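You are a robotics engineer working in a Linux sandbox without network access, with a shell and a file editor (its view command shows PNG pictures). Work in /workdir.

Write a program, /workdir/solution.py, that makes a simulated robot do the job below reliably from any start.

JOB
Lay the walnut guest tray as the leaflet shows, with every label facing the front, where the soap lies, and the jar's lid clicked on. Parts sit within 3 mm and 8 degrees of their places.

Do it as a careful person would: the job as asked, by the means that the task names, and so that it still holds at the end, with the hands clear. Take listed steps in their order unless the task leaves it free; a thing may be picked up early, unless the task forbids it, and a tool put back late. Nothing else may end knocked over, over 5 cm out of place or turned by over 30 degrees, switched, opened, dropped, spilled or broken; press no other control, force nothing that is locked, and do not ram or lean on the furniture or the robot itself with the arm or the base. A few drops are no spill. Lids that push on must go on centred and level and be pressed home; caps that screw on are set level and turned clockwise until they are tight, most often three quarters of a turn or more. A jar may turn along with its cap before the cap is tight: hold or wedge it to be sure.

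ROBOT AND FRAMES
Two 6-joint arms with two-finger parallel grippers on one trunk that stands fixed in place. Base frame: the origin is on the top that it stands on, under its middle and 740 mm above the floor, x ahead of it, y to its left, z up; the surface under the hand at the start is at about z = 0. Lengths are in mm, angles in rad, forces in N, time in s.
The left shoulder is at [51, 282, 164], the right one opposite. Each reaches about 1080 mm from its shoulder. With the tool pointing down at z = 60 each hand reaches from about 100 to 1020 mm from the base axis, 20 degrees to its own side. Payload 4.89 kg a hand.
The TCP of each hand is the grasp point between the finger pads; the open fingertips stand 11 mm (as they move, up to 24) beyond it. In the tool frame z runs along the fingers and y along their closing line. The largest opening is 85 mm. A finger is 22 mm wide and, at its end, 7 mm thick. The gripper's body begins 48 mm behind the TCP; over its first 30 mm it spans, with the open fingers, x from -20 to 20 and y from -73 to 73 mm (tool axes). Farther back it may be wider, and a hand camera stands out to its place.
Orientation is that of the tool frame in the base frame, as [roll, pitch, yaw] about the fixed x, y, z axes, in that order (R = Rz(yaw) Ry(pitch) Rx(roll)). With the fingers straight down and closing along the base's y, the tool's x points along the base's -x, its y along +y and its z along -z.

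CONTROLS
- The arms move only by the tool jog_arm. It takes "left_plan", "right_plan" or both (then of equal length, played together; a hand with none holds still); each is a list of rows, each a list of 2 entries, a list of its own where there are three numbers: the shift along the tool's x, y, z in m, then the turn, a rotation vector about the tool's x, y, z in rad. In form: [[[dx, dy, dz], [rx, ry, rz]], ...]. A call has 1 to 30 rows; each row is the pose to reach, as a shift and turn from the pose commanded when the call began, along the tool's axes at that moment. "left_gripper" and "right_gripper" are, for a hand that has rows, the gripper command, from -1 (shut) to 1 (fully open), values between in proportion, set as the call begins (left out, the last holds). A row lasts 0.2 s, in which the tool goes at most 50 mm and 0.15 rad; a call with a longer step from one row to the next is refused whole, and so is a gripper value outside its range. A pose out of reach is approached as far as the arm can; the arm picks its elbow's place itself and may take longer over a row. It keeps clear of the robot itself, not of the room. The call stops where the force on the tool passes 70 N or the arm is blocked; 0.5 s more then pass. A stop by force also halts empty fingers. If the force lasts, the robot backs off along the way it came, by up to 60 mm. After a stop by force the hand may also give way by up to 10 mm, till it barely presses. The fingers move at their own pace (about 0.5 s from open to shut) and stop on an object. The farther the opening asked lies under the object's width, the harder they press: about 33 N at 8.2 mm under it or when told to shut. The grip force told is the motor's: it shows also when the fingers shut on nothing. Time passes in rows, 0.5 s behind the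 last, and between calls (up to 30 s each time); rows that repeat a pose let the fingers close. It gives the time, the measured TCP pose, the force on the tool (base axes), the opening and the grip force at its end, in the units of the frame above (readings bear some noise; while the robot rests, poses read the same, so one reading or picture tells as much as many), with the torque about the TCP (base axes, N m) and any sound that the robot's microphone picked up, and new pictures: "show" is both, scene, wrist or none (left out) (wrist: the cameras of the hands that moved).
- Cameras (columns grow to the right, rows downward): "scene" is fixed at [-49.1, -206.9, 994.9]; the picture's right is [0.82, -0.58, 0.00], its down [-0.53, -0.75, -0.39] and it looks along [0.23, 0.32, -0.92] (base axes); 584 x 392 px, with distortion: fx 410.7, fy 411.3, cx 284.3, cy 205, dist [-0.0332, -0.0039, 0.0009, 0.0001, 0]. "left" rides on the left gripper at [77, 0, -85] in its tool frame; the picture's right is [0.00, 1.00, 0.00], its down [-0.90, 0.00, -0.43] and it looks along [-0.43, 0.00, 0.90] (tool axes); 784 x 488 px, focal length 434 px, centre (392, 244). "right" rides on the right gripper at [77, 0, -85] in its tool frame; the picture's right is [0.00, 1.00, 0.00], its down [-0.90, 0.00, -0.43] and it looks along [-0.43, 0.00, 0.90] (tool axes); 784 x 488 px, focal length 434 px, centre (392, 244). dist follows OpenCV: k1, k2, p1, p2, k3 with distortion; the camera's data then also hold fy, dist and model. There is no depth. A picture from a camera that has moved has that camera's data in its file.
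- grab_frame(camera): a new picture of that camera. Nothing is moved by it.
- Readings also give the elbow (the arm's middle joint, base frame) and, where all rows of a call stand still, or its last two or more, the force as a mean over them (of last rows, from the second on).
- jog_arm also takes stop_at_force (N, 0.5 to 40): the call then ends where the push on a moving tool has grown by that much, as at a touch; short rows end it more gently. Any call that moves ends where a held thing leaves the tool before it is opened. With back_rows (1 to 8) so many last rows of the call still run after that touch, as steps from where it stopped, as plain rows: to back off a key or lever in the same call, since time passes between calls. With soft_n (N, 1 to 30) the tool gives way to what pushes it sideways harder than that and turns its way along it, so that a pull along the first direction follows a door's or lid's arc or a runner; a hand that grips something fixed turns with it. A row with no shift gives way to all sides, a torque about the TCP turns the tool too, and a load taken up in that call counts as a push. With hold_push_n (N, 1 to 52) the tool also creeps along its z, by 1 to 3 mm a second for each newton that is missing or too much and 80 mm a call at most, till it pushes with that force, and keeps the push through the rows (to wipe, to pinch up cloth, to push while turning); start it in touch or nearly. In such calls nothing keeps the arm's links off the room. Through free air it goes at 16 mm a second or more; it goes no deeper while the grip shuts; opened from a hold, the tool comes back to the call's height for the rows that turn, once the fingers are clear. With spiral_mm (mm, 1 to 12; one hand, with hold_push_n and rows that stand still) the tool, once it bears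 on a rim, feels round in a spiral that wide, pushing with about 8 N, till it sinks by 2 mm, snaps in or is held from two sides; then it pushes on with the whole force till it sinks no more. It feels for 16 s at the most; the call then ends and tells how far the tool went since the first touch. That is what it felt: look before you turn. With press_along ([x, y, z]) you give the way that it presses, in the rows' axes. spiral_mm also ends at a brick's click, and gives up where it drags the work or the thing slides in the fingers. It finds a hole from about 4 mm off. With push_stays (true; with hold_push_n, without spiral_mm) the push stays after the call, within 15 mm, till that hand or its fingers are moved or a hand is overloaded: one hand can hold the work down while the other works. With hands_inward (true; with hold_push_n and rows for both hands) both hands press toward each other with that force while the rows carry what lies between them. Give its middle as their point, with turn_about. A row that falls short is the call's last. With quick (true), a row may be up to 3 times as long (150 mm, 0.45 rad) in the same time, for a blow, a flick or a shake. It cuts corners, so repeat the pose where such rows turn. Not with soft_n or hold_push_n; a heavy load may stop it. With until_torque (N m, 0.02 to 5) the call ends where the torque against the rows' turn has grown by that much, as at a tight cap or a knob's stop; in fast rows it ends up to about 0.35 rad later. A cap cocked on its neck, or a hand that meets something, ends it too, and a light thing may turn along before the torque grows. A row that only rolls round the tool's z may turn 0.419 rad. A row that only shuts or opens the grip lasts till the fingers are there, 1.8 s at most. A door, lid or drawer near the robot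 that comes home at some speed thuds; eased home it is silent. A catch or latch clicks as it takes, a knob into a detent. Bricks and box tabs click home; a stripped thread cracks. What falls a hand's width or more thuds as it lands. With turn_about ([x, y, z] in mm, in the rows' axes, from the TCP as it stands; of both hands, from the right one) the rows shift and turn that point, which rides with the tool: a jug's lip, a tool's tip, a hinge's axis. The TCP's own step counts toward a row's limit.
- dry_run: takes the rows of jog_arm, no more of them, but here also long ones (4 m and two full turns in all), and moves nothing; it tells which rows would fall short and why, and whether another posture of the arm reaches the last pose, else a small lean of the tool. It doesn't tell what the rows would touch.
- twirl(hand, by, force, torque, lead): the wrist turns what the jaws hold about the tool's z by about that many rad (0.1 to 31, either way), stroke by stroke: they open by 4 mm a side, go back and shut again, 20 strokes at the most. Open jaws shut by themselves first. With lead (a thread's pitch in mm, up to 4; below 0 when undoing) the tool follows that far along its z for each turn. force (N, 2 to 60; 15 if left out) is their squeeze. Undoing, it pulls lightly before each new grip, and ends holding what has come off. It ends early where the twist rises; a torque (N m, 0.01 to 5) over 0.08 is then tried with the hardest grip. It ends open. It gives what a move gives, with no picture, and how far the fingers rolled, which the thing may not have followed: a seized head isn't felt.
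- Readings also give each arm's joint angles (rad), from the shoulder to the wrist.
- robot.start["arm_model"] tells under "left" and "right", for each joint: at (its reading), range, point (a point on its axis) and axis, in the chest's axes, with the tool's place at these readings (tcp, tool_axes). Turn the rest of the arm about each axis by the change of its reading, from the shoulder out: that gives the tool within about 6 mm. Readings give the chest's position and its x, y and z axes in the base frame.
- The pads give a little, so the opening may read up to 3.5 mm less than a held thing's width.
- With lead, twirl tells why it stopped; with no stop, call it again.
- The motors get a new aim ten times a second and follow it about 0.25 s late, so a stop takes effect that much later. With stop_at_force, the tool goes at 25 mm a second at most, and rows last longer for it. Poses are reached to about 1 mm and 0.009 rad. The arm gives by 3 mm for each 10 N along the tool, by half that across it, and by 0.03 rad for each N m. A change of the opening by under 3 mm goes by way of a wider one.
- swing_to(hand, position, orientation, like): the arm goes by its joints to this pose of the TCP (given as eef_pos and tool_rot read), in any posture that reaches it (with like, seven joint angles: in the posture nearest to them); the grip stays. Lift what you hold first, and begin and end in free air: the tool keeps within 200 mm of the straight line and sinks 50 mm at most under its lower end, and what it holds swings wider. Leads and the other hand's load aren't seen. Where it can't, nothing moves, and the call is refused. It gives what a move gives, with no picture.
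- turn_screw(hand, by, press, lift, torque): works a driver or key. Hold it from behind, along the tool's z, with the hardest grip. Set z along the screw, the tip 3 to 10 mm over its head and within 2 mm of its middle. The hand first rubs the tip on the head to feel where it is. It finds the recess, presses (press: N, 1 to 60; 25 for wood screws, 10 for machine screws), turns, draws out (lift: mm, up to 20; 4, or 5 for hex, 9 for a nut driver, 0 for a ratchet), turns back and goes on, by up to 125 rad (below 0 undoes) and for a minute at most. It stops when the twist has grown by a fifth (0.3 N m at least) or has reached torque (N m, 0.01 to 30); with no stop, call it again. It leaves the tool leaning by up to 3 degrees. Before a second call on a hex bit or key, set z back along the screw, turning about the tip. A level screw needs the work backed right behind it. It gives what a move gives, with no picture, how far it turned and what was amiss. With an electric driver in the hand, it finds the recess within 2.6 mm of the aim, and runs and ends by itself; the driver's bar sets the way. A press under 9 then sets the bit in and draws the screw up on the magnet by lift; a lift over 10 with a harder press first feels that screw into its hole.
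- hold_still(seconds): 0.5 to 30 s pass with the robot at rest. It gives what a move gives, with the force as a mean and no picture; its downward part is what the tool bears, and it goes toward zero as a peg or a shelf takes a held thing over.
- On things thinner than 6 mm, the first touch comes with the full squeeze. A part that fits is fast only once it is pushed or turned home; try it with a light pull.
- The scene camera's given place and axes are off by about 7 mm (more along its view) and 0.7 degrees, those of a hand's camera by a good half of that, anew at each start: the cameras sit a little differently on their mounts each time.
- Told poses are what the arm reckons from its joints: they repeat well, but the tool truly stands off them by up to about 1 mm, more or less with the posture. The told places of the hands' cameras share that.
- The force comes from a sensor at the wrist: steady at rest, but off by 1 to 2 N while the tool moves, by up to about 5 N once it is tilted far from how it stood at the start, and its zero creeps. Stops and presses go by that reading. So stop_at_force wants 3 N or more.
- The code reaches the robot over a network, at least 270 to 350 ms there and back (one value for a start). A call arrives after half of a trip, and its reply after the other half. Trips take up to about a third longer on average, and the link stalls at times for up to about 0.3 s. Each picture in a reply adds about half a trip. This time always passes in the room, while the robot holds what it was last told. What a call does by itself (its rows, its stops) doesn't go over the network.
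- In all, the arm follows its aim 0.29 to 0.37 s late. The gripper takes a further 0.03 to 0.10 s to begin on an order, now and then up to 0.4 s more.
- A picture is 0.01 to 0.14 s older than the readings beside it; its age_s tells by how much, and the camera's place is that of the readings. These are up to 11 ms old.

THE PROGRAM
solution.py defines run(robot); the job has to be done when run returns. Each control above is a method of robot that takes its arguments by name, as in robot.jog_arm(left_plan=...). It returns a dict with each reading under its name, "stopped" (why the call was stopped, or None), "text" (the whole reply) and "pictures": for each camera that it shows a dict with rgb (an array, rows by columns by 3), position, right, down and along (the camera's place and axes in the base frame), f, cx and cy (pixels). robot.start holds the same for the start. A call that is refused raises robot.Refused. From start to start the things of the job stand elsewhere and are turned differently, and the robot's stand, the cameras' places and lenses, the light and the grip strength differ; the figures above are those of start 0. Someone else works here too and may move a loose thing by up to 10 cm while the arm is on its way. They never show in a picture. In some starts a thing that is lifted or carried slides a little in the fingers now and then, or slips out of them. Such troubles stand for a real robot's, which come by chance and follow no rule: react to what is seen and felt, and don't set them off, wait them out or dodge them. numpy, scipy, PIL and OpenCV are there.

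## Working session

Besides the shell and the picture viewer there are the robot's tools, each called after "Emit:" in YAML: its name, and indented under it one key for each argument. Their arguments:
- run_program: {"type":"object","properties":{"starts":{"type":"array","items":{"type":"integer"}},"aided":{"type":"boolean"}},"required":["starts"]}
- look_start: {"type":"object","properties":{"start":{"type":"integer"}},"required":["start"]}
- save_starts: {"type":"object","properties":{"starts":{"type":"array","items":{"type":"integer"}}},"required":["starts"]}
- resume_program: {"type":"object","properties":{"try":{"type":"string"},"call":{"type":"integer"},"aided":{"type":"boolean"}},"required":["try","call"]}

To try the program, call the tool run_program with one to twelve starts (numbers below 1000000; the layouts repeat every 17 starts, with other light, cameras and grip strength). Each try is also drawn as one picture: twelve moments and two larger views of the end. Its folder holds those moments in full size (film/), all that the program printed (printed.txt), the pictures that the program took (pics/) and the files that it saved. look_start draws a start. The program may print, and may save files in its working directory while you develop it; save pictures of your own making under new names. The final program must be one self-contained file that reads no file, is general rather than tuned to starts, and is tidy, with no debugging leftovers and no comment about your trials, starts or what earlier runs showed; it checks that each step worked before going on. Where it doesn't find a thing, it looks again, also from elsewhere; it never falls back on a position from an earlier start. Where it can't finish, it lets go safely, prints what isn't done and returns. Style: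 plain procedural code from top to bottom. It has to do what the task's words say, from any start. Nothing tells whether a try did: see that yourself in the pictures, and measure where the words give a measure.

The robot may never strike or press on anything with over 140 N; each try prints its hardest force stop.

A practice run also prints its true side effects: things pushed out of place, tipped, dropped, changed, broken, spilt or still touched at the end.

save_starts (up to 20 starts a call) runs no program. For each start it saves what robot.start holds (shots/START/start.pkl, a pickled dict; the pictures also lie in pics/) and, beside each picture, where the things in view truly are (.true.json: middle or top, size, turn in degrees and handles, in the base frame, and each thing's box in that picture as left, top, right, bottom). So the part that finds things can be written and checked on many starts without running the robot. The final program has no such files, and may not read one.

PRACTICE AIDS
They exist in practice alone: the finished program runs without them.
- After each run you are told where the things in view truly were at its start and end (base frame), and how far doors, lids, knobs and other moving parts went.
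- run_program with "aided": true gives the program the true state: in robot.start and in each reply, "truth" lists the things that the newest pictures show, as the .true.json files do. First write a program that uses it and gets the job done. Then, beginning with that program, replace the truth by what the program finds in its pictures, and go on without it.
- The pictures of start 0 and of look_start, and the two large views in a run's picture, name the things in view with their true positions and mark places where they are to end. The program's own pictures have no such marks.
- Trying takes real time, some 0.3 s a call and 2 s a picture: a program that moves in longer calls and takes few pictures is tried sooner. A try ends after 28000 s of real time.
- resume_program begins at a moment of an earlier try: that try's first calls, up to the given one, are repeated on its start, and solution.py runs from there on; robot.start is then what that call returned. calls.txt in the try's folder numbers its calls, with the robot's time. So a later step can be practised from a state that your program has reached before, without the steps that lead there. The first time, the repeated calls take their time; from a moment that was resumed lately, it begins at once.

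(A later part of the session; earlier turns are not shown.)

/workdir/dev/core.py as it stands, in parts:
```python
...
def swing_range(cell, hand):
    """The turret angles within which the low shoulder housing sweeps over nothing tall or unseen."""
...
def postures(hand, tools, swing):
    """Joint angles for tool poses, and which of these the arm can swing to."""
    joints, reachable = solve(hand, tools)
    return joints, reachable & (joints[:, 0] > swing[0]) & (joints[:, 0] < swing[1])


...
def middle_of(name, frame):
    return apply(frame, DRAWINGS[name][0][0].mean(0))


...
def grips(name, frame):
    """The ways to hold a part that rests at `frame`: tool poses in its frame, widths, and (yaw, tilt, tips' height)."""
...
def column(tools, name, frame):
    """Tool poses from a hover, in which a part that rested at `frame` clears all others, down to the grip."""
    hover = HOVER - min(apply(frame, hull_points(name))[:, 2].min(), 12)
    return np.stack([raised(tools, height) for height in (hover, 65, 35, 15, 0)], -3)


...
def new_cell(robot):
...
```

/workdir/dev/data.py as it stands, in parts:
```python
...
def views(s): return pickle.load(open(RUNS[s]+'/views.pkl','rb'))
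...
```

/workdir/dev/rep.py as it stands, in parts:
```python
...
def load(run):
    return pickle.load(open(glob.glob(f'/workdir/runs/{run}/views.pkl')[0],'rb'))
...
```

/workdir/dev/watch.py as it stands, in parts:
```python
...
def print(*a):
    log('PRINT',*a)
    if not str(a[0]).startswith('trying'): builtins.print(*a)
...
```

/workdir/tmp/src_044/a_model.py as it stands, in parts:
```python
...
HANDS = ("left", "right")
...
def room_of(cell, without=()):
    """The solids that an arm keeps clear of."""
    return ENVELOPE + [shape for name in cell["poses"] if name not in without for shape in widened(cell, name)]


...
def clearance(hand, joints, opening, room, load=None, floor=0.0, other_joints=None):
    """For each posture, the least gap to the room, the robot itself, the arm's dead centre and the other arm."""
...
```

```bash
cd /workdir && grep -v "^view" runs/044_start547/log.txt | cut -c1-260 | head -120; cat src/g_plan.py
```

```text
      view 0  s ['survey'] letrsurishlija +leaflet[ 413. -110.    0.] +tray[ 173. -169.    0.] +supply[165. 180.   0.] +rinse[375. 208.   0.] +shower cap[331. 328.   0.] +lid[129.  79.   4.] +jar[129. 170.   4.]
      view 1  s ['overview'] letrsurishlija
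  overview ->  | call 4 clock 24.0 cpu 1
      fingers right [0. 0. 0. 0. 0. 0.]
      view 2  r ['survey'] trsurideshsolija +dental kit[214. 379.   0.] +soap[144. 261.   4.]
      fingers right [ 0.66  0.49  6.45 -0.06 -0.07 -0.04]
      view 3  r ['survey'] tr
      fingers left [-0.32 -3.36  0.36  0.01 -0.   -0.11]
      view 4  l ['survey'] trsurideshso
      view 5  r ['survey'] soliloja +lotion[-22. 267.   0.]
      view 6  r ['calibrate'] tr
      view 7  r ['calibrate'] tr
      view 8  r ['calibrate'] tr
      view 9  r ['calibrate'] tr
      mount [ 0.6  -0.05  6.52 -0.22 -0.11  0.05] miss [0.17 0.36 0.25 0.37]
      view 9 again r ['calibrate'] tr
      view 9 again r ['calibrate'] tr
      view 9 again r ['calibrate'] tr
      view 9 again r ['calibrate'] tr
  calibrate right -> None | call 36 clock 121.9 cpu 8
  calibrate left -> None | call 36 clock 121.9 cpu 0
      view 10  s ['overview'] letrrishlija
      mount [-0.84  0.7   1.08 -0.17 -0.4   0.32] miss [0.13]
      view 10 again s ['overview'] letrrishlija
  overview ->  | call 40 clock 132.6 cpu 1
      view 11  r ['sharpen'] le
  sharpen leaflet ->  | call 43 clock 140.0 cpu 2
      view 12  l ['sharpen'] lesurideshsolija MOVED shower cap[9. 2. 0.] MOVED dental kit[10.  1.  0.]
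      view 13  r ['sharpen'] letrsudesoliloja
  sharpen supply ->  | call 51 clock 159.4 cpu 4
 survey ->  | call 51 clock 159.4 cpu 39
 calibrate left -> None | call 51 clock 159.4 cpu 0
 plan_move lotion -> ('lotion', 'right', 3.57, 'tilt', 0.55, '') | call 51 clock 159.4 cpu 4
      view 14  r ['examine'] sudeshsolija
PRINT trying again: the lotion does not show clearly
 recover ->  | call 64 clock 242.1 cpu 0
 calibrate left -> None | call 64 clock 242.1 cpu 0
 plan_move lotion -> ('lotion', 'right', 3.69, 'tilt', 0.55, '') | call 64 clock 242.1 cpu 4
      view 15  r ['examine'] 
      view 16  r ['examine'] soloja
      view 17  r ['examine'] soloja
      view 18  r ['examine'] soloja
      view 19  r ['examine'] soloja
      view 20  r ['examine'] susolo
      view 21  r ['examine'] susolo
 examine lotion right -> {'lotion': 1, 'rinse': 0, 'dental kit': 0, 'shower cap': 0, 'soap': 0, 'jar': 0, 'lid': 0} | call 91 clock 441.1 cpu 127
 calibrate left -> None | call 91 clock 441.1 cpu 0
 plan_move lotion -> None | call 91 clock 441.1 cpu 0
 plan_clearing lotion -> ('dental kit', 'right', 2.45, 'tilt', 0.55, array([300.,  80.,   0.])) | call 91 clock 441.1 cpu 1
      view 22  r ['examine'] deshso
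      view 23  r ['examine'] deshso
 examine dental kit right -> {'lotion': 1, 'rinse': 0, 'dental kit': 0, 'shower cap': 0, 'soap': 0, 'jar': 0, 'lid': 0} | call 99 clock 469.3 cpu 5
 calibrate left -> None | call 99 clock 469.3 cpu 0
 plan_move lotion -> None | call 99 clock 469.3 cpu 0
 plan_clearing lotion -> ('dental kit', 'right', 2.54, 'tilt', 0.55, array([300.,  80.,   0.])) | call 99 clock 469.3 cpu 1
      view 24  r ['take'] 
      view 25  r ['take'] de
 take ->  | call 113 clock 503.7 cpu 1
      view 26  r ['set_down'] detrli held[ 0.3 -0.9 -0.3]
      view 27  r ['set_down'] li
 set_down right -> True | call 123 clock 526.6 cpu 1
 calibrate left -> None | call 123 clock 526.6 cpu 0
 plan_move lotion -> ('lotion', 'right', 2.15, 'tilt', 0.3, array([  0., 260.,   0.])) | call 123 clock 526.6 cpu 1
      view 28  r ['take'] sushsoliloja YAWERR lotion -173 -84.0
      view 29  r ['take'] solo YAWERR lotion -173 -84.0
  ! 133 554.9 ['stopped in row 5 (right hand): the held thing left the tool; the commanded pose is now the measured one']
  LOSE lotion [-17.94 264.74 116.19]
PRINT trying again: the lotion slipped out of the fingers
 recover ->  | call 133 clock 554.9 cpu 0
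      view 30  r [] susolija
      view 31  r [] 
      view 32  r [] shso
      view 33  r [] so
      view 34  l ['calibrate'] trli
      view 35  l ['calibrate'] tr
      view 36  l ['calibrate'] suli
      view 37  l ['calibrate'] tr
      view 38  l ['calibrate'] tr
      mount [-0.17 -3.12  0.68  0.46  0.07 -0.16] miss [0.31 0.24 0.28 0.15]
      view 38 again l ['calibrate'] trli
      view 38 again l ['calibrate'] tr
      view 38 again l ['calibrate'] tr
      view 38 again l ['calibrate'] tr
 calibrate left -> None | call 165 clock 659.0 cpu 10
 plan_move lotion -> None | call 165 clock 659.0 cpu 0
 plan_clearing lotion -> None | call 165 clock 659.0 cpu 1
      view 39  l ['examine'] surisolo
      view 40  r ['examine'] lo
 examine lotion ->  | call 173 clock 686.0 cpu 4
 plan_move lotion -> None | call 173 clock 686.0 cpu 0
 plan_clearing lotion -> None | call 173 clock 686.0 cpu 1
 plan_move rinse -> ('rinse', 'left', 0.75, 'tilt', 0.0, '') | call 173 clock 686.0 cpu 0
      view 41  l ['examine'] rish
      view 42  l ['examine'] trsurideshsoja
 examine rinse left ->  | call 183 clock 722.3 cpu 5
 plan_move rinse -> ('rinse', 'left', 0.75, 'tilt', 0.0, '') | call 183 clock 722.3 cpu 0
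      view 43  l ['take'] ride
      view 44  l ['take'] ri
 take ->  | call 196 clock 747.7 cpu 1
  ! 197 750.0 ['heard: thud', 'stopped in row 8 (left hand): the held thing left the tool; the commanded pose is now the measured one']
  LOSE rinse [362.36 133.88 124.3 ]
PRINT trying again: the rinse slipped out of the fingers
 recover ->  | call 197 clock 750.0 cpu 0
      view 45  l [] letrsudeshsoli
      view 46  l [] desh
      view 47  l [] sudeshsoliloja
      view 48  l [] deshja
 plan_move rinse -> ('rinse', 'left', 0.75, 'tilt', 0.0, '') | call 210 clock 782.6 cpu 0
      view 49  l ['examine'] rideshli
      view 50  l ['examine'] surideshsolija
 examine rinse left ->  | call 216 clock 803.4 cpu 3
 plan_move rinse -> ('rinse', 'left', 0.75, 'tilt', 0.0, '') | call 216 clock 803.4 cpu 0
      view 51  l ['take'] ride
      view 52  l ['take'] ri
 take ->  | call 229 clock 830.9 cpu 0
      view 53  l ['put_in_place'] ri held[ 0.2 -0.3  0.6]
      view 54  l ['put_in_place'] ri held[ 0.  -0.3  0.5]
 put_in_place left ->  | call 242 clock 858.4 cpu 1
      view 55  l [] tr
 confirm ->  | call 244 clock 859.7 cpu 0


# ---------------------------------------------------------------------------------- choosing grips

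TILTS = (0.0, 0.3, -0.3, 0.55, -0.55, 0.8, -0.8)
TILTS_IF_LYING = TILTS + (1.05, -1.05, 1.3, -1.3, np.pi / 2, -np.pi / 2, 1.85, -1.85, 2.1, -2.1)
ON_ITS_SIDES = pose(pitch=np.array([1, -1, 0, 0]) * np.pi / 2, roll=np.array([0, 0, 1, -1]) * np.pi / 2)
FINGER_PLAY, WIDE_PLAY = 8.0, 13.0
GRIP_GAP = 1.5
SHALLOW_GRIP = 8.0
ROUND_TURNS = np.arange(24) * np.pi / 12


def place_of(cell, name):
    """Where a part belongs."""
    if name == "lid":
        return raised(cell["poses"]["jar"], JAR_HEIGHT - LID_PLUG)
    return cell["poses"]["tray"] @ pose((*PARTS[name]["place"], POCKET_FLOOR))


def grips(name, frame):
    """The ways to hold a part that rests at `frame`: tool poses in its frame, widths, and (yaw, tilt, tips' height)."""
    half_x, half_y = PARTS[name]["blocks"][0][:2]
    yaws = ROUND_TURNS if is_round(name) else np.arange(4) * np.pi / 2
    tilts = TILTS if abs(frame[2, 2]) > 0.7 else TILTS_IF_LYING
    ways = np.array(list(itertools.product(yaws, tilts, PARTS[name]["grips"])))
    yaw, tilt, height = ways.T
    widths = 2 * np.where(np.abs(np.cos(yaw)) > 0.5, half_y, half_x)
    along, sideways = np.eye(3)[2], np.round(frame[2, :3]) * (1, 1, 0)
    pads = (height + 11 * np.abs(np.sin(tilt)) + PAD_MIDDLE * np.cos(tilt))[:, None] * along
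    pads += sideways * max(19 - np.abs(sideways) @ (half_x, half_y, 0), 0)
    tools = pose(pads, yaw, tilt) @ DOWN @ pose((PAD_MIDDLE - tip_reach(widths))[:, None] * along)
    if frame[2, 2] < -0.7:
        tools = pose(along * PARTS[name]["blocks"][0][3]) @ DOWN @ tools
    return tools, widths, ways


def column(tools, name, frame):
    """Tool poses from a hover, in which a part that rested at `frame` clears all others, down to the grip."""
    hover = HOVER - min(apply(frame, hull_points(name))[:, 2].min(), 12)
    return np.stack([raised(tools, height) for height in (hover, 65, 35, 15, 0)], -3)


def grip_gaps(cell, hand, name, frame, in_part, widths):
    """For grips of a part at `frame`, the least gap on the way down to each; -1 where there is no way."""
    tools = frame @ in_part
    joints, reachable = postures(hand, column(tools, name, frame), swing_range(cell, hand))
    joints, reachable = joints.reshape(len(tools), -1, 6), reachable.reshape(len(tools), -1).all(1)
    reachable &= (np.ptp(joints[..., 5], axis=1) < 1) & (tools[:, 2, 2] < -0.5)
    room, gaps = room_of(cell, [name]), np.full(len(tools), -1.0)
    for width in np.unique(widths[reachable]):
        chosen = reachable & (widths == width)
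        around = clearance(hand, joints[chosen].reshape(-1, 6), width + FINGER_PLAY, room).reshape(chosen.sum(), -1)
        balls = hand_balls(width + FINGER_PLAY)
        own = distance(apply(tools[chosen], balls[:, :3]), solids_of(name, frame)) - balls[:, 3]
        closes = clearance(hand, joints[chosen, -1], width, room) > -0.5
        gaps[chosen] = np.where(closes & (own.min(1) > 2), (around - (8, 4, 2, 0, 0)).min(1), -1)
    return gaps


def room_beside(cell, hand, name, table, index):
    """How much room the other arm can leave for one grip of a table."""
    if (hand, index) not in table["rooms"]:
        tools = column(table["frame"] @ table["grips"][index], name, table["frame"])
        options = stand_by(cell, hand, solve(hand, tools)[0], table["widths"][index] + FINGER_PLAY)
        table["rooms"][hand, index] = options[0][0] if options else 0
    return table["rooms"][hand, index]


def grip_table(cell, name, frame, taken_from=None):
    """The grips of a part at `frame`, with their gaps for each hand; those that have failed get none."""
    in_part, widths, ways = grips(name, frame if taken_from is None else taken_from)
    gaps = {hand: grip_gaps(cell, hand, name, frame, in_part, widths) for hand in HANDS}
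    for hand, tool in cell["failed"].get(name, []):
        gaps[hand][np.abs((frame @ in_part - tool)[:, :3] * (1, 1, 1, 0.01)).max((1, 2)) < 0.2] = -1
    return dict(frame=frame, grips=in_part, widths=widths, ways=ways, gaps=gaps, rooms={})


def best_grip(cell, name, start, goal):
    """The best hand and grip to take a part from one pose to another, given as grip tables, or None."""
    ways, may_turn = start["ways"], is_round(name) and start["frame"][2, 2] > 0.7 and start is not goal
    pairs = (ways[:, None, 1:] == ways[:, 1:]).all(2) if may_turn else np.eye(len(ways), dtype=bool)
    leans = [np.arccos(np.clip(-(table["frame"] @ table["grips"])[:, 2, 2], -1, 1)) for table in (start, goal)]
    costs = leans[0] ** 2 + leans[1] ** 2 + ways[:, 2] / 100 + 2 * (PARTS[name]["blocks"][0][3] - ways[:, 2] < SHALLOW_GRIP)
    options, plans = [], []
    for hand in HANDS:
        gaps = start["gaps"][hand], goal["gaps"][hand]
        for first, second in np.argwhere(pairs & (np.minimum.outer(*gaps) > GRIP_GAP)):
            cost = costs[first] + 3 / gaps[0][first] + 3 / gaps[1][second] + 40 * cell["errors"][hand]
            options.append((cost, hand, first, second))
    for cost, hand, first, second in sorted(options):
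        if plans and cost > min(plan["cost"] for plan in plans):
            break
        room = room_beside(cell, hand, name, start, first)
        room = room and min(room, room_beside(cell, hand, name, goal, second))
        if room > 0:
            plans.append(dict(name=name, hand=hand, grip=start["grips"][first], width=start["widths"][first],
                              cost=cost + 12 / room - 0.4))
    return min(plans, key=lambda plan: plan["cost"], default=None)


def free_spots(cell, name, turn=np.eye(4)):
    """Poses on the open counter between the things, where a part can be set down for a new grip."""
    x, y = np.mgrid[-60:400:15, -400:400:15].reshape(2, -1)
    spots = np.c_[x, y, np.full(len(x), 3.0)]
    spots = spots[depth_within(spots, cell["stood"]) >= 0]
    solids = room_of(cell, [name]) + MAST + PEDESTALS["left"] + PEDESTALS["right"]
    low, high = distance(spots, solids, 70), distance(spots + (0, 0, 60), solids, 110)
    room = np.min([low + 40, high, depth_within(spots, cell["stood"]) + 70], axis=0)
    room *= low > np.linalg.norm(apply(turn, hull_points(name))[:, :2], axis=1).max() + 8
    chosen = []
    for index in np.argsort(-room)[:np.count_nonzero(room)]:
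        if all(np.linalg.norm(spots[index] - spot) > 45 for spot in chosen):
            chosen.append(spots[index])
    return [pose((*spot[:2], 0), yaw) @ turn for spot in chosen[:8] for yaw in np.arange(0, 2 * np.pi, np.pi / 3)]


def is_within_reach(cell, name):
    """Whether a part can be gripped both where it is and in its place."""
    tables = (grip_table(cell, name, frame) for frame in (cell["poses"][name], place_of(cell, name)))
    return all(best_grip(cell, name, table, table) for table in tables)


def plans_to_spots(cell, start, name, turn=np.eye(4)):
    """Plans that take a part from the pose of a grip table to one free spot after another."""
    for spot in free_spots(cell, name, turn):
        plan = best_grip(cell, name, start, grip_table(cell, name, spot, start["frame"]))
        if plan:
            yield dict(plan, spot=spot)


def plan_move(cell, name):
    """A hand and grip that take a part to its place, or else to a spot for a better grip or a better look at its label."""
    if not is_within_reach(cell, name):
        return None
    frame = cell["poses"][name]
    start, goal = grip_table(cell, name, frame), grip_table(cell, name, place_of(cell, name))
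    direct = frame[2, 2] > 0.99 and best_grip(cell, name, start, goal)
    if direct and cell["label guesses"][name] == 1:
        direct["cost"] = np.inf
    if direct and direct["cost"] < 2.4:
        return direct
    plans = [direct] if direct else []
    for first in plans_to_spots(cell, start, name):
        second = best_grip(cell, name, grip_table(cell, name, first["spot"]), goal)
        if second:
            plans.append(dict(first, cost=first["cost"] + second["cost"] + 0.3))
        if len(plans) > 5:
            break
    if not plans and frame[2, 2] < 0.7:
        side = grounded(name, ON_ITS_SIDES[np.argmax(ON_ITS_SIDES[:, 2, :3] @ frame[2, :3])])
        plans = itertools.islice((plan for plan in plans_to_spots(cell, start, name, side)
                                  if any(plans_to_spots(cell, grip_table(cell, name, plan["spot"]), name))), 3)
    return min(plans, key=lambda plan: plan["cost"], default=None)


def supposing(cell, changes):
    """The cell as it would be with some parts elsewhere, or gone where their pose is None."""
    return cell | {"poses": {name: frame for name, frame in (cell["poses"] | changes).items() if frame is not None}}


def plan_clearing(cell, name):
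    """A plan that sets aside one of the fewest loose parts that keep the hands from this one, or None."""
    loose = [part for part in PARTS if part != name and part in cell["poses"] and part not in cell["placed"]]
    for group in itertools.chain(*(itertools.combinations(loose, count) for count in (1, 2))):
        gone = dict.fromkeys(group)
        for part in group if is_within_reach(supposing(cell, gone), name) else ():
            for plan in plans_to_spots(cell, grip_table(cell, part, cell["poses"][part]), part):
                if is_within_reach(supposing(cell, gone | {part: plan["spot"]}), name):
                    if np.linalg.norm((plan["spot"] - cell["poses"][part])[:2, 3]) < 10:
                        break
                    return plan
    return None
```

```bash
cd /workdir && sed -n '/^def lay/q;p' /dev/null; grep -n "plan_\|PRINT\|LOSE" runs/044_start547/log.txt | tail -30 | cut -c1-200; python tmp/v1.py 044_start547 "[28,29,30,33,39,40]" 600; cat src/f_search.py | sed -n '150,231p'; ls runs/044_start547
```

```text
55: plan_clearing lotion -> ('dental kit', 'right', 2.54, 'tilt', 0.55, array([300.,  80.,   0.])) | call 99 clock 469.3 cpu 1
63: plan_move lotion -> ('lotion', 'right', 2.15, 'tilt', 0.3, array([  0., 260.,   0.])) | call 123 clock 526.6 cpu 1
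67:  LOSE lotion [-17.94 264.74 116.19]
68:PRINT trying again: the lotion slipped out of the fingers
85: plan_move lotion -> None | call 165 clock 659.0 cpu 0
86: plan_clearing lotion -> None | call 165 clock 659.0 cpu 1
90: plan_move lotion -> None | call 173 clock 686.0 cpu 0
91: plan_clearing lotion -> None | call 173 clock 686.0 cpu 1
92: plan_move rinse -> ('rinse', 'left', 0.75, 'tilt', 0.0, '') | call 173 clock 686.0 cpu 0
96: plan_move rinse -> ('rinse', 'left', 0.75, 'tilt', 0.0, '') | call 183 clock 722.3 cpu 0
101:  LOSE rinse [362.36 133.88 124.3 ]
102:PRINT trying again: the rinse slipped out of the fingers
108: plan_move rinse -> ('rinse', 'left', 0.75, 'tilt', 0.0, '') | call 210 clock 782.6 cpu 0
112: plan_move rinse -> ('rinse', 'left', 0.75, 'tilt', 0.0, '') | call 216 clock 803.4 cpu 0
121: plan_move dental kit -> ('dental kit', 'left', 0.83, 'tilt', 0.0, '') | call 244 clock 859.7 cpu 1
125: plan_move dental kit -> ('dental kit', 'left', 0.83, 'tilt', 0.0, '') | call 250 clock 876.5 cpu 1
134: plan_move shower cap -> ('shower cap', 'left', 0.76, 'tilt', 0.0, '') | call 278 clock 929.6 cpu 0
138: plan_move shower cap -> ('shower cap', 'left', 0.76, 'tilt', 0.0, '') | call 285 clock 952.1 cpu 1
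147: plan_move soap -> ('soap', 'left', 2.13, 'tilt', 0.55, '') | call 314 clock 1007.6 cpu 1
151: plan_move soap -> ('soap', 'right', 2.12, 'tilt', 0.0, array([330., 215.,   0.])) | call 320 clock 1025.0 cpu 3
158: plan_move soap -> ('soap', 'left', 1.15, 'tilt', 0.0, '') | call 344 clock 1082.6 cpu 1
167: plan_move jar -> ('jar', 'right', 0.76, 'tilt', 0.0, '') | call 370 clock 1140.2 cpu 5
171: plan_move jar -> ('jar', 'right', 0.76, 'tilt', 0.0, '') | call 379 clock 1175.2 cpu 5
180: plan_move lid -> ('lid', 'right', 1.64, 'tilt', 0.3, '') | call 409 clock 1242.9 cpu 4
184: plan_move lid -> ('lid', 'right', 1.64, 'tilt', 0.3, '') | call 416 clock 1264.2 cpu 3
197: plan_move lotion -> None | call 456 clock 1355.2 cpu 0
198: plan_clearing lotion -> None | call 456 clock 1355.2 cpu 0
201: plan_move lotion -> None | call 459 clock 1363.5 cpu 0
202: plan_clearing lotion -> None | call 459 clock 1363.5 cpu 0
205:PRINT Not done: the lotion is not in its place
            if misses.max() < 1.5:
                cell["mounts"][hand][:], cell["errors"][hand] = mount, ON_TRAY
                set_pose(cell, "tray", flattened("tray", cell["poses"]["tray"], frame), 1.2)
                for view in views:
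                    study(cell, view)
                return
            del views[misses.argmax()]
    cell["given up"].add(hand)


def calibrate_hands(cell):
    """Calibrate each hand's camera that still needs it and now can be."""
    for hand in sorted(HANDS, key=lambda hand: cell["poses"]["tray"][1, 3] * MIRROR[hand][1]):
        for _ in range(3):
            if cell["errors"][hand] == UNCALIBRATED and hand not in cell["given up"]:
                go_and_look(cell, overlooks(cell, hand), lambda view: 1 + cell["random"].random())
        if cell["errors"][hand] > ON_TRAY and hand not in cell["given up"]:
            calibrate(cell, hand)


def calibrated_hands(cell):
    return [hand for hand in HANDS if cell["errors"][hand] < UNCALIBRATED] or HANDS


def overview(cell):
    """A look from the scene camera with the arms raised, which calibrates it once the guest tray's pose is sure."""
    for hand in HANDS:
        stand_upright(cell, hand)
    view = look(cell, "scene")
    if cell["errors"]["scene"] > SCENE_CALIBRATED and "tray" in view["shown"] and cell["doubts"]["tray"] < 3:
        cell["mounts"]["scene"][:], cell["errors"]["scene"] = solve_mount(cell, [view])[0], SCENE_CALIBRATED
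        study(cell, view)


def sharpen(cell, name):
    """Look from a hand at a large thing, as long as its pose is in doubt."""
    for _ in range(2):
        if name in cell["poses"] and cell["doubts"][name] > 5:
            frame = cell["poses"][name]
            options = [option for hand in calibrated_hands(cell)
                       for option in overlooks(cell, hand) + viewpoints(cell, hand, middle_of(name, frame), (330, 450))]
            go_and_look(cell, options, lambda view: 6 * share_in_sight(cell, view, name, frame) - 3)


def label_odds(cell, views, name):
    """For each of a part's twin poses, the evidence that it is the true one."""
    frames = cell["poses"][name] @ twins(name)
    odds = np.array([label_evidence(cell, views, name, frame) for frame in frames])
    return odds - (0.15 * (np.arange(4) > 0) if name in cell["fallen"] else 2 * (frames[:, 2, 2] < 0))


def examine(cell, name, taker):
    """Look at a part from close by, best with the hand that is to take it, for its pose and its label's side."""
    views, headings, labelled = [], [], "label" in PARTS[name]
    for attempt in range(10):
        if name not in cell["poses"] and not search(cell, [name]):
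            raise Trouble("the %s is nowhere to be seen" % name)
        frame = cell["poses"][name]
        views = [view for view in views if np.linalg.norm(
            middle_of(name, view["shown"][name]["frame"]) - middle_of(name, frame)) < 6]
        odds = label_odds(cell, views, name) if labelled else np.ones(1)
        second, first = np.sort(np.r_[-1, odds])[-2:]
        certain = first > max(0.5, second + 0.4) or second < -0.4 < first
        if len(views) >= 2 and (certain or attempt > 6):
            fitted = fit(views[-3:], name, frame, things(cell, [name]), (4, 4, 0.1, 0.002, 0.002, 0.1))
            set_pose(cell, name, flattened(name, frame, fitted), 1.0)
            if labelled:
                cell["poses"][name] = cell["poses"][name] @ twins(name)[label_odds(cell, views, name).argmax()]
            cell["examined"].add(name)
            cell["label guesses"][name] = 0 if certain else cell["label guesses"][name] + 1
            return
        unknown = [] if certain else [frame @ twin for twin, odd in zip(twins(name), odds) if odd > -0.4]
        view = look_closely(cell, name, frame, headings, lambda view: 0.6 * (view["camera"] == taker) + sum(
            label_in_sight(cell, view, name, side)[1] for side in unknown))
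        if view is None:
            break
        if name in view["shown"]:
            views.append(view)
        elif len(headings) % 3 == 0 and len(views) < 2:
            cell["fallen"].add(name)
            lose(cell, name, frame)
    raise Trouble("the %s does not show clearly" % name)
calls.txt
film
film.png
log.txt
pics
printed.txt
solution.py
views.pkl
```

View /workdir/tmp/a.png

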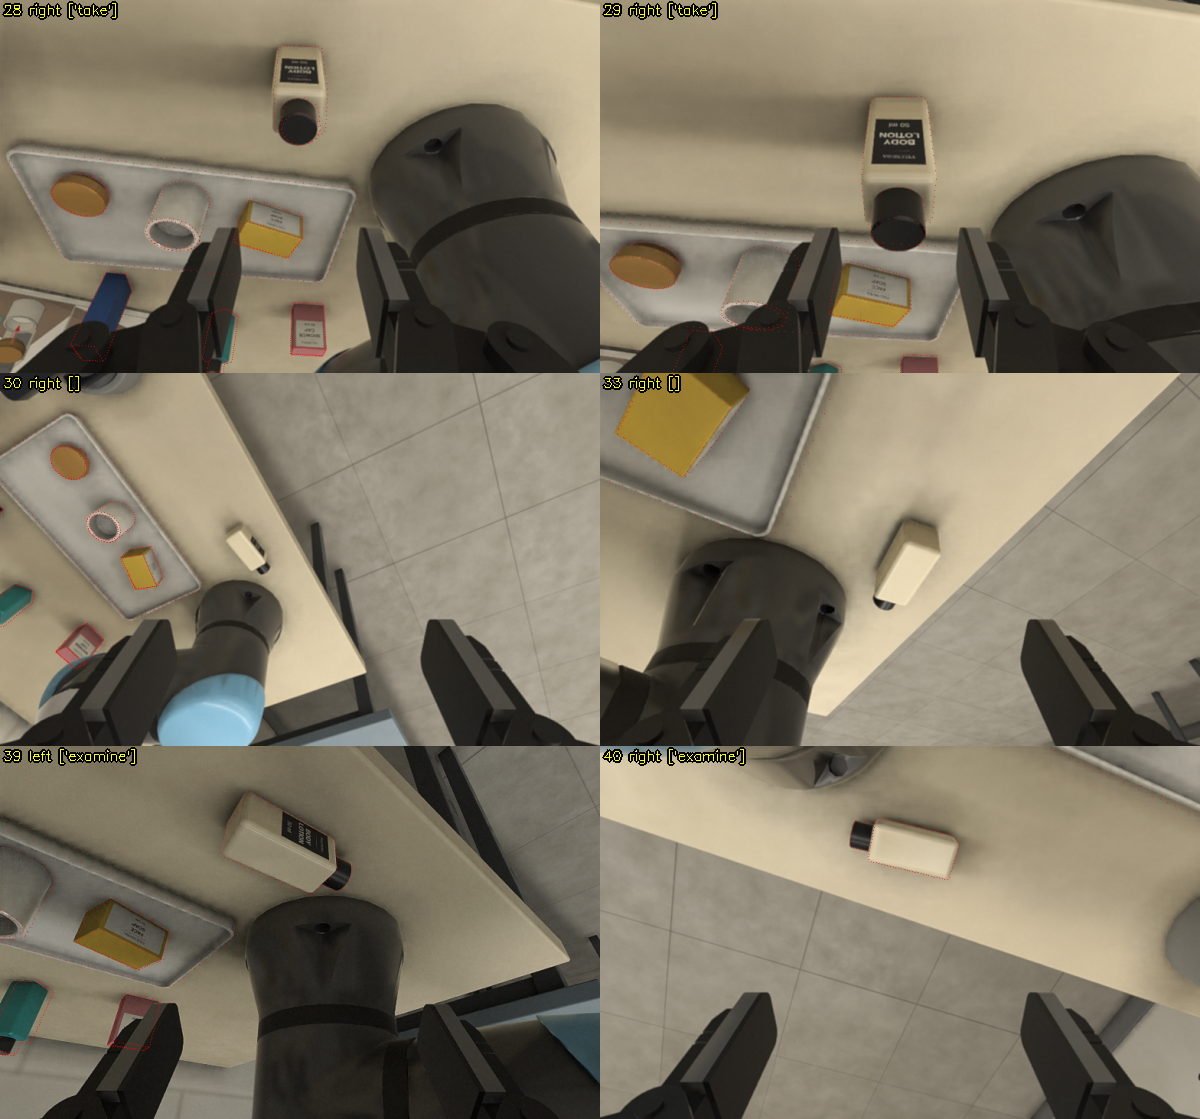

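```bash
cd /workdir && cat dev/sim.py | head -120; python - <<'E'
import pickle
v=pickle.load(open('runs/044_start547/views.pkl','rb'))
print(type(v),len(v)); x=v[40]; print(x.keys() if hasattr(x,'keys') else x)
E
grep -n "def swing_range" -A32 src/*.py; grep -n "def postures" -A25 src/*.py
```

```text
"""Kinematic stand-in for the robot: tests searching and planning without pictures."""
import os,sys,pickle,time,traceback,builtins
os.environ['OMP_NUM_THREADS']='1';os.environ['OPENBLAS_NUM_THREADS']='1'
sys.path.insert(0,'/workdir/dev')
import core as C
from core import *
np.set_printoptions(suppress=True,precision=2,linewidth=170)
L=pickle.load(open('/workdir/tmp/layouts.pkl','rb'))
def layout(s):
    T={n:pose(p[:3],np.radians(p[3])) for n,p in L[s%17].items()}
    st=pickle.load(open(f'/workdir/shots/{s%17}/start.pkl','rb'))
    q={h:np.delete(st[h+'_joint angles'],2) for h in HANDS}
    if s<1000: return T,q,st
    r=np.random.default_rng(s); flip=-1 if s%17==12 else 1
    loose=['rinse','dental kit','shower cap','lotion']
    for n in loose: T.pop(n)
    for n in ('tray','leaflet'): 
        for _ in range(50):
            f=pose(np.r_[r.normal(size=2)*12,0])@T[n]@pose(yaw=r.normal()*.08)
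            c=apply(f,ring(128,61,0,5)) if n=='tray' else apply(f,[(-210,-96,5),(210,-96,5),(0,-96,5)])
            if distance(c,[x for m in T if m!=n and m in('tray','leaflet','supply') for x in solids_of(m,T[m])]+MAST+PEDESTALS['left']+PEDESTALS['right']).min()>8: T[n]=f; break
    for n in ('soap','jar','lid'):
        f=pose(np.r_[r.normal(size=2)*8,0])@T[n]@pose(yaw=r.uniform(-3.2,3.2)*(r.random()<.5))
        if distance(apply(f,hull_points(n)+(0,0,1)),[x for m in T if m!=n for x in solids_of(m,T[m])]).min()>.5: T[n]=f
    for n in loose:
        while True:
            p=np.array([r.uniform(-55,385),r.uniform(-140,400)*flip,0.]); 
            if flip<0: p[0]=min(p[0],340)
            local=apply(inverse(T['supply']),p); on=(np.abs(local[:2])<(150,80)).all(); p[2]=4*on
            f=pose(p,r.uniform(-3.2,3.2)); pts=apply(f,hull_points(n)+(0,0,1))
            near=lambda names,d: distance(pts,[x for m in names if m in T for x in solids_of(m,T[m])],80).min()<d
            if near(PARTS,25) or near(['tray'],20) or near(['supply'],.5 if on else 8) or near(['leaflet'],35): continue
            if distance(pts,MAST+PEDESTALS['left']+PEDESTALS['right']).min()<35: continue
            if min(distance(apply(pose(SHOULDER,yaw=q[h][0]),[(0,138,0)])*MIRROR[h][:3],solids_of(n,f),200).min() for h in HANDS)<92: continue
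            T[n]=f; break
    return T,q,st
class Refused(Exception): pass
class Robot:
    Refused=Refused
    def __init__(s,T,q,st):
        s.T=T; s.tool={h:links(h,q[h])[0][0] for h in HANDS}; s.w=dict.fromkeys(HANDS,85.); s.held=dict.fromkeys(HANDS); s.n=0; s.clock=0; s.views=0; s.worst=99; s.notes=[]; s.order=[]; s.carries=[]
        s.scene={**st['pictures']['scene'],'rgb':np.zeros((392,584,3),np.uint8)}; s.t0=time.process_time(); s.hook=None
        s.start=s.reply()|{'pictures':{'scene':s.scene}}
    def reply(s,stopped=None,text=''):
        s.n+=1
        if s.n>1200 or time.process_time()-s.t0>400: raise RuntimeError('cap')
        o=dict(stopped=stopped,text=text,clock=s.clock+time.process_time()-s.t0)
        for h in HANDS:
            o[h+'_eef_pos']=s.tool[h][:3,3].tolist(); o[h+'_tool_rot']=Rotation.from_matrix(s.tool[h][:3,:3]).as_euler('xyz').tolist(); o[h+'_gripper_width']=s.w[h]
            o[h+'_contact_force']=[0,0,0]; o[h+'_joint angles']=np.insert(solve(h,s.tool[h])[0][0],2,0).tolist()
        return o
    def hold_still(s,seconds): s.clock+=seconds; return s.reply()
    def grab_frame(s,camera):
        s.views+=1
        if camera=='scene': return s.reply()|{'pictures':{'scene':s.scene}}
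        c=s.tool[camera]@MOUNT
        return s.reply()|{'pictures':{camera:dict(rgb=np.zeros((488,784,3),np.uint8),right=c[:3,0],down=c[:3,1],along=c[:3,2],position=c[:3,3],f=434,cx=392,cy=244)}}
    def floor(s,n,f):
        m=middle_of(n,f)
        if n=='lid' and np.linalg.norm(m[:2]-s.T['jar'][:2,3])<5: return s.T['jar'][2,3]+39
        if (np.abs(apply(inverse(s.T['tray']),m)[:2])<(128,61)).all(): return 6
        return 4*(np.abs(apply(inverse(s.T['supply']),m)[:2])<(150,80)).all()
    def jog_arm(s,**k):
        h='left' if 'left_plan' in k else 'right'; o=s.tool[h]; text=''; stopped=None
        if h+'_gripper' in k:
            w=(k[h+'_gripper']+1)*42.5
            if s.held[h] and w>s.w[h]:
                n=s.held[h][0]; s.held[h]=None
                if s.floor(n,s.T[n])>5: s.order.append(n)
            if not s.held[h]:
                for n in PARTS:
                    if distance(apply(o,[(x,0,tip_reach(min(w+9,85))-2) for x in (-10,0,10)]),solids_of(n,s.T[n])).min()<0:
                        ih=inverse(o)@s.T[n]; width=2*PARTS[n]['blocks'][0][int(abs(ih[1,1])>.7)]
                        if w<width and s.w[h]>width: s.held[h]=(n,ih); w=width-1; s.carries.append([n,h,[],set()])
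            s.w[h]=w
        rows=np.array([o@nudge(np.r_[np.multiply(a,1000),b]) for a,b in k[h+'_plan']]); s.clock+=.2*len(rows)+.9
        st=inverse(np.concatenate([o[None],rows[:-1]]))@rows
        if np.linalg.norm(st[:,:3,3],axis=1).max()>50 or Rotation.from_matrix(st[:,:3,:3]).magnitude().max()>.15: s.notes.append('REFUSED %s %s %s'%(np.linalg.norm(st[:,:3,3],axis=1).round(),Rotation.from_matrix(st[:,:3,:3]).magnitude().round(2),[f.name for f in traceback.extract_stack()][-6:])); raise Refused('row')
        J,ok=solve(h,rows)
        if not ok.all() and not ((J>JOINT_LOW-.07)&(J<JOINT_HIGH+.07)).all(): s.notes.append('limit')
        room=[x for n,f in s.T.items() if not(s.held[h] and s.held[h][0]==n) for x in solids_of(n,f)]
        if 'stop_at_force' not in k and 'hold_push_n' not in k:
            g=clearance(h,J,s.w[h],room,None,0,solve(other_hand(h),s.tool[other_hand(h)])[0][0]).min()
            if g<-3 and len(rows)>5:
                who=[n for n,f in s.T.items() if not(s.held[h] and s.held[h][0]==n) and clearance(h,J,s.w[h],solids_of(n,f)).min()<min(-3,clearance(h,J,s.w[h],[]).min())]
                s.notes.append(f'gap{g:.0f} {h} {who} known {[n in s.cell["poses"] for n in who]} call {s.n} in {[f.name for f in traceback.extract_stack() if f.name in("survey","search","stand_upright","examine","calibrate","take","carry","confirm","rise","recover")]}')
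        if 'hold_push_n' in k: text='heard: snap'*('spiral_mm' not in k)
        for t in rows:
            if s.held[h]:
                n,ih=s.held[h]; f=t@ih; low=apply(f,hull_points(n))[:,2].min()-s.floor(n,f)
                if low<-.5 and 'stop_at_force' in k: t=raised(t,-low); stopped='touch'
                s.T[n]=t@ih; s.carries[-1][2].append(middle_of(n,s.T[n]))
            s.tool[h]=t
            if stopped: break
        if s.held[other_hand(h)]: s.carries[-1][3].add('other')
        if s.held[h] and any(f.name=='stand_upright' for f in traceback.extract_stack()): s.carries[-1][3].add('UP')
        if s.hook: text,stopped=s.hook(s,h,k) or (text,stopped)
        return s.reply(stopped,text)
def patch(R):
    def true_hiders(n): return [x for m,f in R.T.items() if m!=n for x in solids_of(m,f)]
    def share(view,n,f,hid):
        p,o,_=outline(view,n,f,40)
        return in_sight(view,p+o,hid).mean() if len(p) else 0
    def near(n,f): return np.linalg.norm(middle_of(n,f)-middle_of(n,R.T[n]))
    def sighting(view,n):
        seen=share(view,n,R.T[n],true_hiders(n)); return dict(frame=R.T[n],fitted=R.T[n],seen=seen,merit=1,shown=seen>.45,missing=False,tracked=False)
    def refine(cell,view,n,f,depths,reach):
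        return sighting(view,n) if near(n,f)<reach+3 else dict(frame=f,fitted=f,seen=1,merit=0,shown=False,missing=True,tracked=False)
    def find(cell,view,n,depths):
        if n in PARTS and view['camera']=='scene' and n in('lotion','soap'): return None
        if n in PARTS and view['camera']!='scene' and np.linalg.norm(camera_of(view)[:3,3]-R.T[n][:3,3])>700: return None
        if R.T[n][2,2]<.9 and n not in cell['fallen']: return None
        x=sighting(view,n); return x if x['shown'] else None
    def label_evidence(cell,views,n,f):
        w=sum(label_in_sight(cell,v,n,f)[1] for v in views); return (1 if f[:3,1]@R.T[n][:3,1]>.9 else -1)*w/max(w,.8)
    def follow_held(cell,view,h): view['shown'][cell['held'][h][0]]={}
    C.prepare=lambda c,v:None; C.depth_picture=lambda v,s:0; C.refine=refine; C.find=find; C.label_evidence=label_evidence; C.follow_held=follow_held
    C.fit=lambda views,n,f,*a,**k: R.T[n] if near(n,f)<8 and n not in('jar','lid') else f
    C.judge=lambda view,n,f,hid:(share(view,n,f,hid),)+((1,1) if near(n,f)<3 else (0,0))
    C.solve_mount=lambda cell,views:(np.eye(4),R.T['tray'],np.zeros(len(views)))
<class 'list'> 98
dict_keys(['camera', 'size', 'told', 'mount', 'focal', 'centre', 'dist', 'tool', 'open', 'blockers', 'truth', 'jpg', 'stack', 'call', 'tints', 'cell'])
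src/b_motion.py:164:def swing_range(cell, hand):
src/b_motion.py-165-    """The turret angles within which the low shoulder housing sweeps over nothing tall or unseen."""
src/b_motion.py-166-    turns = joints_now(cell, hand)[0] + np.arange(-300, 301) * 0.02
src/b_motion.py-167-    housing = apply(pose(SHOULDER, yaw=turns), [(0, 110, 0), (0, 145, 0)]) * MIRROR[hand][:3]
src/b_motion.py-168-    near = np.linalg.norm(housing[:, 1, None, :2] - cell["unseen"][:, :2], axis=-1) < 55
src/b_motion.py-169-    barred = (near & ~near[300]).any(1)
src/b_motion.py-170-    for name, frame in cell["poses"].items():
src/b_motion.py-171-        apart = np.linalg.norm(housing[:, 1, :2] - frame[:2, 3], axis=1)
src/b_motion.py-172-        barred |= (distance(housing, widened(cell, name), 2 * HOUSING).min(1) < HOUSING + 5) & (apart < apart[300])
src/b_motion.py-173-    for way in (-1, 1):
src/b_motion.py-174-        barred |= way * turns > max(way * cell["stops"].get((hand, way), way * np.inf), way * turns[300])
src/b_motion.py-175-    barred[[0, -1]] = True
src/b_motion.py-176-    bars = np.flatnonzero(barred)
src/b_motion.py-177-    low, high = turns[bars[bars < 300].max() + 1] - 1e-3, turns[bars[bars > 300].min() - 1] + 1e-3
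src/b_motion.py-178-    return max(low, JOINT_LOW[0]), min(high, JOINT_HIGH[0])
src/b_motion.py-179-
src/b_motion.py-180-
src/b_motion.py-181-def postures(hand, tools, swing):
src/b_motion.py-182-    """Joint angles for tool poses, and which of these the arm can swing to."""
src/b_motion.py-183-    joints, reachable = solve(hand, tools)
src/b_motion.py-184-    return joints, reachable & (joints[:, 0] > swing[0]) & (joints[:, 0] < swing[1])
src/b_motion.py-185-
src/b_motion.py-186-
src/b_motion.py-187-def back_off(cell, hand, tools):
src/b_motion.py-188-    """After a move through these poses has met something: go back along them, and swing no farther that way."""
src/b_motion.py-189-    joints = solve(hand, tools)[0]
src/b_motion.py-190-    reached = np.linalg.norm((joints - joints_now(cell, hand)) * JOINT_SWEEP, axis=1).argmin()
src/b_motion.py-191-    way = 1 if joints[:reached + 2, 0].mean() > joints[0, 0] else -1
src/b_motion.py-192-    cell["stops"][hand, way] = joints[0, 0]
src/b_motion.py-193-    jog(cell, hand, tools[reached::-1])
src/b_motion.py-194-
src/b_motion.py-195-
src/b_motion.py-196-def depth_within(points, spots):
src/b_motion.py:181:def postures(hand, tools, swing):
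src/b_motion.py-182-    """Joint angles for tool poses, and which of these the arm can swing to."""
src/b_motion.py-183-    joints, reachable = solve(hand, tools)
src/b_motion.py-184-    return joints, reachable & (joints[:, 0] > swing[0]) & (joints[:, 0] < swing[1])
src/b_motion.py-185-
src/b_motion.py-186-
src/b_motion.py-187-def back_off(cell, hand, tools):
src/b_motion.py-188-    """After a move through these poses has met something: go back along them, and swing no farther that way."""
src/b_motion.py-189-    joints = solve(hand, tools)[0]
src/b_motion.py-190-    reached = np.linalg.norm((joints - joints_now(cell, hand)) * JOINT_SWEEP, axis=1).argmin()
src/b_motion.py-191-    way = 1 if joints[:reached + 2, 0].mean() > joints[0, 0] else -1
src/b_motion.py-192-    cell["stops"][hand, way] = joints[0, 0]
src/b_motion.py-193-    jog(cell, hand, tools[reached::-1])
src/b_motion.py-194-
src/b_motion.py-195-
src/b_motion.py-196-def depth_within(points, spots):
src/b_motion.py-197-    """How far points lie inside the outline round these spots, as seen from above."""
src/b_motion.py-198-    hull = cv2.convexHull(np.array(spots, np.float32))
src/b_motion.py-199-    return np.array([cv2.pointPolygonTest(hull, (float(x), float(y)), True) for x, y, _ in points])
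src/b_motion.py-200-
src/b_motion.py-201-
src/b_motion.py-202-def go(cell, hand, goal, opening=None):
src/b_motion.py-203-    """Take an arm to a posture, if a way keeps clear of all that is known; a load stays low over the counter if it can."""
src/b_motion.py-204-    other = other_hand(hand)
src/b_motion.py-205-    room, other_joints = room_of(cell), joints_now(cell, other)
src/b_motion.py-206-    if cell["held"][other]:
```

```bash
cd /workdir && cat > tmp/g547.py <<'E'
import os,sys,pickle
os.environ['OMP_NUM_THREADS']='1'
sys.path.insert(0,'dev')
import core as C
from core import *
np.set_printoptions(suppress=True,precision=2,linewidth=170)
v=pickle.load(open('runs/044_start547/views.pkl','rb'))
x=v[-1]; c=x['cell']; print(c.keys())
class R: start=c.get('reading')
cell=new_cell(R); cell.update(c)
f=cell['poses']['lotion']; print(f, middle_of('lotion',f))
if not cell.get('reading'):
    cell['reading']={h+'_joint angles':[0.,-.08,0,1.8,1.7,1.57,0] for h in HANDS}
print({h:swing_range(cell,h) for h in HANDS})
for h in HANDS:
    in_part,widths,ways=grips('lotion',f)
    tools=f@in_part
    joints,reach=postures(h,column(tools,'lotion',f),swing_range(cell,h))
    joints,reach=joints.reshape(len(tools),-1,6),reach.reshape(len(tools),-1)
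    down=tools[:,2,2]<-.5
    print(h,'down',down.sum(),'reach',(reach.all(1)&down).sum(),'reach low',(reach[:,1:].all(1)&down).sum())
    room=room_of(cell,['lotion'])
    for i in np.flatnonzero(reach[:,1:].all(1)&down):
        print(ways[i],reach[i].astype(int),clearance(h,joints[i],widths[i]+8,room), np.ptp(joints[i,:,5]).round(1))
E
timeout 100 python tmp/g547.py | head -90; grep -n "def clearance" -A32 src/*.py; sed -n 1,60p src/a_model.py
```

```text
dict_keys(['errors', 'poses', 'doubts', 'last seen', 'held', 'fallen', 'examined', 'placed'])
[[ -0.04   0.99  -0.11 -19.64]
 [ -0.     0.11   0.99 270.48]
 [  1.     0.04  -0.    15.72]
 [  0.     0.     0.     1.  ]] [-23.24 303.28  15.69]
src/a_model.py:286:def clearance(hand, joints, opening, room, load=None, floor=0.0, other_joints=None):
src/a_model.py-287-    """For each posture, the least gap to the room, the robot itself, the arm's dead centre and the other arm."""
src/a_model.py-288-    balls = centres, radii, link = arm_balls(hand, joints, opening, load)
src/a_model.py-289-    over_counter = (link > 1) | (np.cumsum(link == 1) > 2)
src/a_model.py-290-    _, lean, elbow, wrist = np.atleast_2d(joints).T[:4, :, None]
src/a_model.py-291-    reach = UPPER_ARM * np.sin(lean) + FOREARM * np.sin(lean + elbow) + WRIST * np.cos(lean + elbow - wrist)
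src/a_model.py-292-    gaps = [np.minimum(reach - LEAST_REACH, FAR)]
src/a_model.py-293-    for solids, chosen, padding in (
src/a_model.py-294-            (room, over_counter, ROOM_PADDING[link]), (MAST, link >= 0, 5 * (link < 7)),
src/a_model.py-295-            (PEDESTALS[hand], link > 1, 18 * (link < 8)), (PEDESTALS[other_hand(hand)], link > 1, BETWEEN_ARMS)):
src/a_model.py-296-        sizes = (radii + padding)[chosen]
src/a_model.py-297-        gaps.append(distance(centres[:, chosen], solids, FAR + sizes.max()) - sizes)
src/a_model.py-298-    gaps.append((centres[..., 2] - radii)[:, link > 6] - floor)
src/a_model.py-299-    capsules = links(hand, joints)[1]
src/a_model.py-300-    for index, first in ((0, 4), (1, 4), (3, 6)):
src/a_model.py-301-        a, b, radius = capsules[index]
src/a_model.py-302-        offset, axis = centres[:, link >= first] - a[:, None], (b - a)[:, None]
src/a_model.py-303-        along = np.clip((offset * axis).sum(-1) / (axis * axis).sum(-1), 0, 1)
src/a_model.py-304-        sizes = np.where(link == 8, ROOM_PADDING[max(index, 1)], radii + WITHIN_ARM)[link >= first]
src/a_model.py-305-        gaps.append(np.linalg.norm(offset - along[..., None] * axis, axis=-1) - sizes - radius)
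src/a_model.py-306-    if other_joints is not None:
src/a_model.py-307-        gaps.append(gap_between_arms(hand, balls, other_joints)[:, None])
src/a_model.py-308-    return np.hstack(gaps).min(1)
"""Lay the walnut guest tray as its leaflet shows.

Lengths are in mm, angles in rad unless named otherwise, and poses are 4 x 4 matrices.  A part's
frame has its origin under the middle of its foot, z up and the label facing -y.  The guest tray's
frame has its front, where the soap lies, at -y.  `cell` is a dict of all that is known so far.
"""
import itertools
import re

import cv2
import numpy as np
from scipy.spatial.transform import Rotation

# ---------------------------------------------------------------------------------- the things

TRAY_TOP, POCKET_FLOOR = 21.0, 6.0
SUPPLY_TOP, SUPPLY_FLOOR = 14.0, 4.0
JAR_HEIGHT, JAR_MOUTH = 46.0, 19.2
LID_PLUG = 7.0

# A block is (half x, half y, bottom, top, corner radius) and a label (half width, bottom, top).  A part's
# pocket (half x, half y, corner radius) lies at its place in the tray; grips are heights of the fingertips.
BOTTLE = dict(blocks=[(15, 15, 0, 66, 3.0), (10.5, 10.5, 66, 82, 10.5)], label=(11.3, 22.5, 58),
              pocket=(15.6, 15.6, 0), grips=(36, 46))
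PARTS = {
    "lotion": dict(BOTTLE, place=(-98.5, 31)),
    "rinse": dict(BOTTLE, place=(-45.5, 31)),
    "dental kit": dict(blocks=[(22, 12, 0, 90, 0)], label=(18.4, 52, 87), pocket=(22.6, 12.6, 0), grips=(48, 62),
                       place=(20, 31)),
    "shower cap": dict(blocks=[(22, 12, 0, 62, 0)], label=(18.4, 24, 59), pocket=(22.6, 12.6, 0), grips=(26, 38),
                       place=(90, 31)),
    "soap": dict(blocks=[(29, 18, 0, 30, 0)], label=(25.4, 1, 27), pocket=(29.6, 18.6, 0), grips=(7, 18),
                 place=(55, -31)),
    "jar": dict(blocks=[(22.5, 22.5, 0, JAR_HEIGHT, 22.5)], pocket=(23.1, 23.1, 23.1), grips=(8, 19, 28), place=(-71, -28)),
    "lid": dict(blocks=[(22.5, 22.5, LID_PLUG, 17, 22.5), (18.5, 18.5, 0, LID_PLUG, 18.5)], grips=(3, 11)),
}
THINGS = ("leaflet", "tray", "supply", "rinse", "dental kit", "shower cap", "soap", "lid", "lotion", "jar")
TRAY_BLOCK = (128, 61, 0, TRAY_TOP, 0)
SUPPLY_HALF = (150, 80)
LEAFLET_HALF, LEAFLET_LENGTH, LEAFLET_TOP = 210, 302, 265

# ---------------------------------------------------------------------------------- the robot

HANDS = ("left", "right")
MIRROR = {"left": np.array([1, -1, 1, 1.0]), "right": np.ones(4)}
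SHOULDER = np.array([60, -420, 164.0])
UPPER_ARM, FOREARM, SIDEWAYS, WRIST, TOOL = 425, 392, 134, 100, 242
JOINT_LOW = np.array([-2.85, -1.55, 0.55, 0.15, 0.35, -2.98])
JOINT_HIGH = np.array([2.85, 1.85, 2.75, 4.65, 2.79, 2.98])
JOINT_SWEEP = np.array([550, 550, 450, 280, 280, 100.0])
UPRIGHT = np.array([0.0, -0.3, 0.9, 0.6, np.pi / 2, 0.0])
LEANING_BACK = np.array([0.0, -0.5, 1.1, 0.6, np.pi / 2, 0.0])
FULL_OPENING = 85.0
PAD_MIDDLE = 8.0
FAR = 40.0
BETWEEN_ARMS, WITHIN_ARM = 38.0, 26.0
HOUSING = 88.0
LEAST_REACH = 85.0
ROOM_PADDING = np.array([28, 38, 25, 25, 12, 8, 8, 0, 0.0])
Traceback (most recent call last):
  File "/workdir/tmp/g547.py", line 14, in <module>
    print({h:swing_range(cell,h) for h in HANDS})
             ~~~~~~~~~~~^^^^^^^^
  File "/workdir/dev/core.py", line 474, in swing_range
    turns = joints_now(cell, hand)[0] + np.arange(-300, 301) * 0.02
            ~~~~~~~~~~^^^^^^^^^^^^
  File "/workdir/dev/core.py", line 333, in joints_now
    return solve(hand, tool_now(cell, hand))[0][0]
                       ~~~~~~~~^^^^^^^^^^^^
  File "/workdir/dev/core.py", line 321, in tool_now
    roll, pitch, yaw = cell["reading"][hand + "_tool_rot"]
                       ~~~~~~~~~~~~~~~^^^^^^^^^^^^^^^^^^^^
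KeyError: 'left_tool_rot'
```

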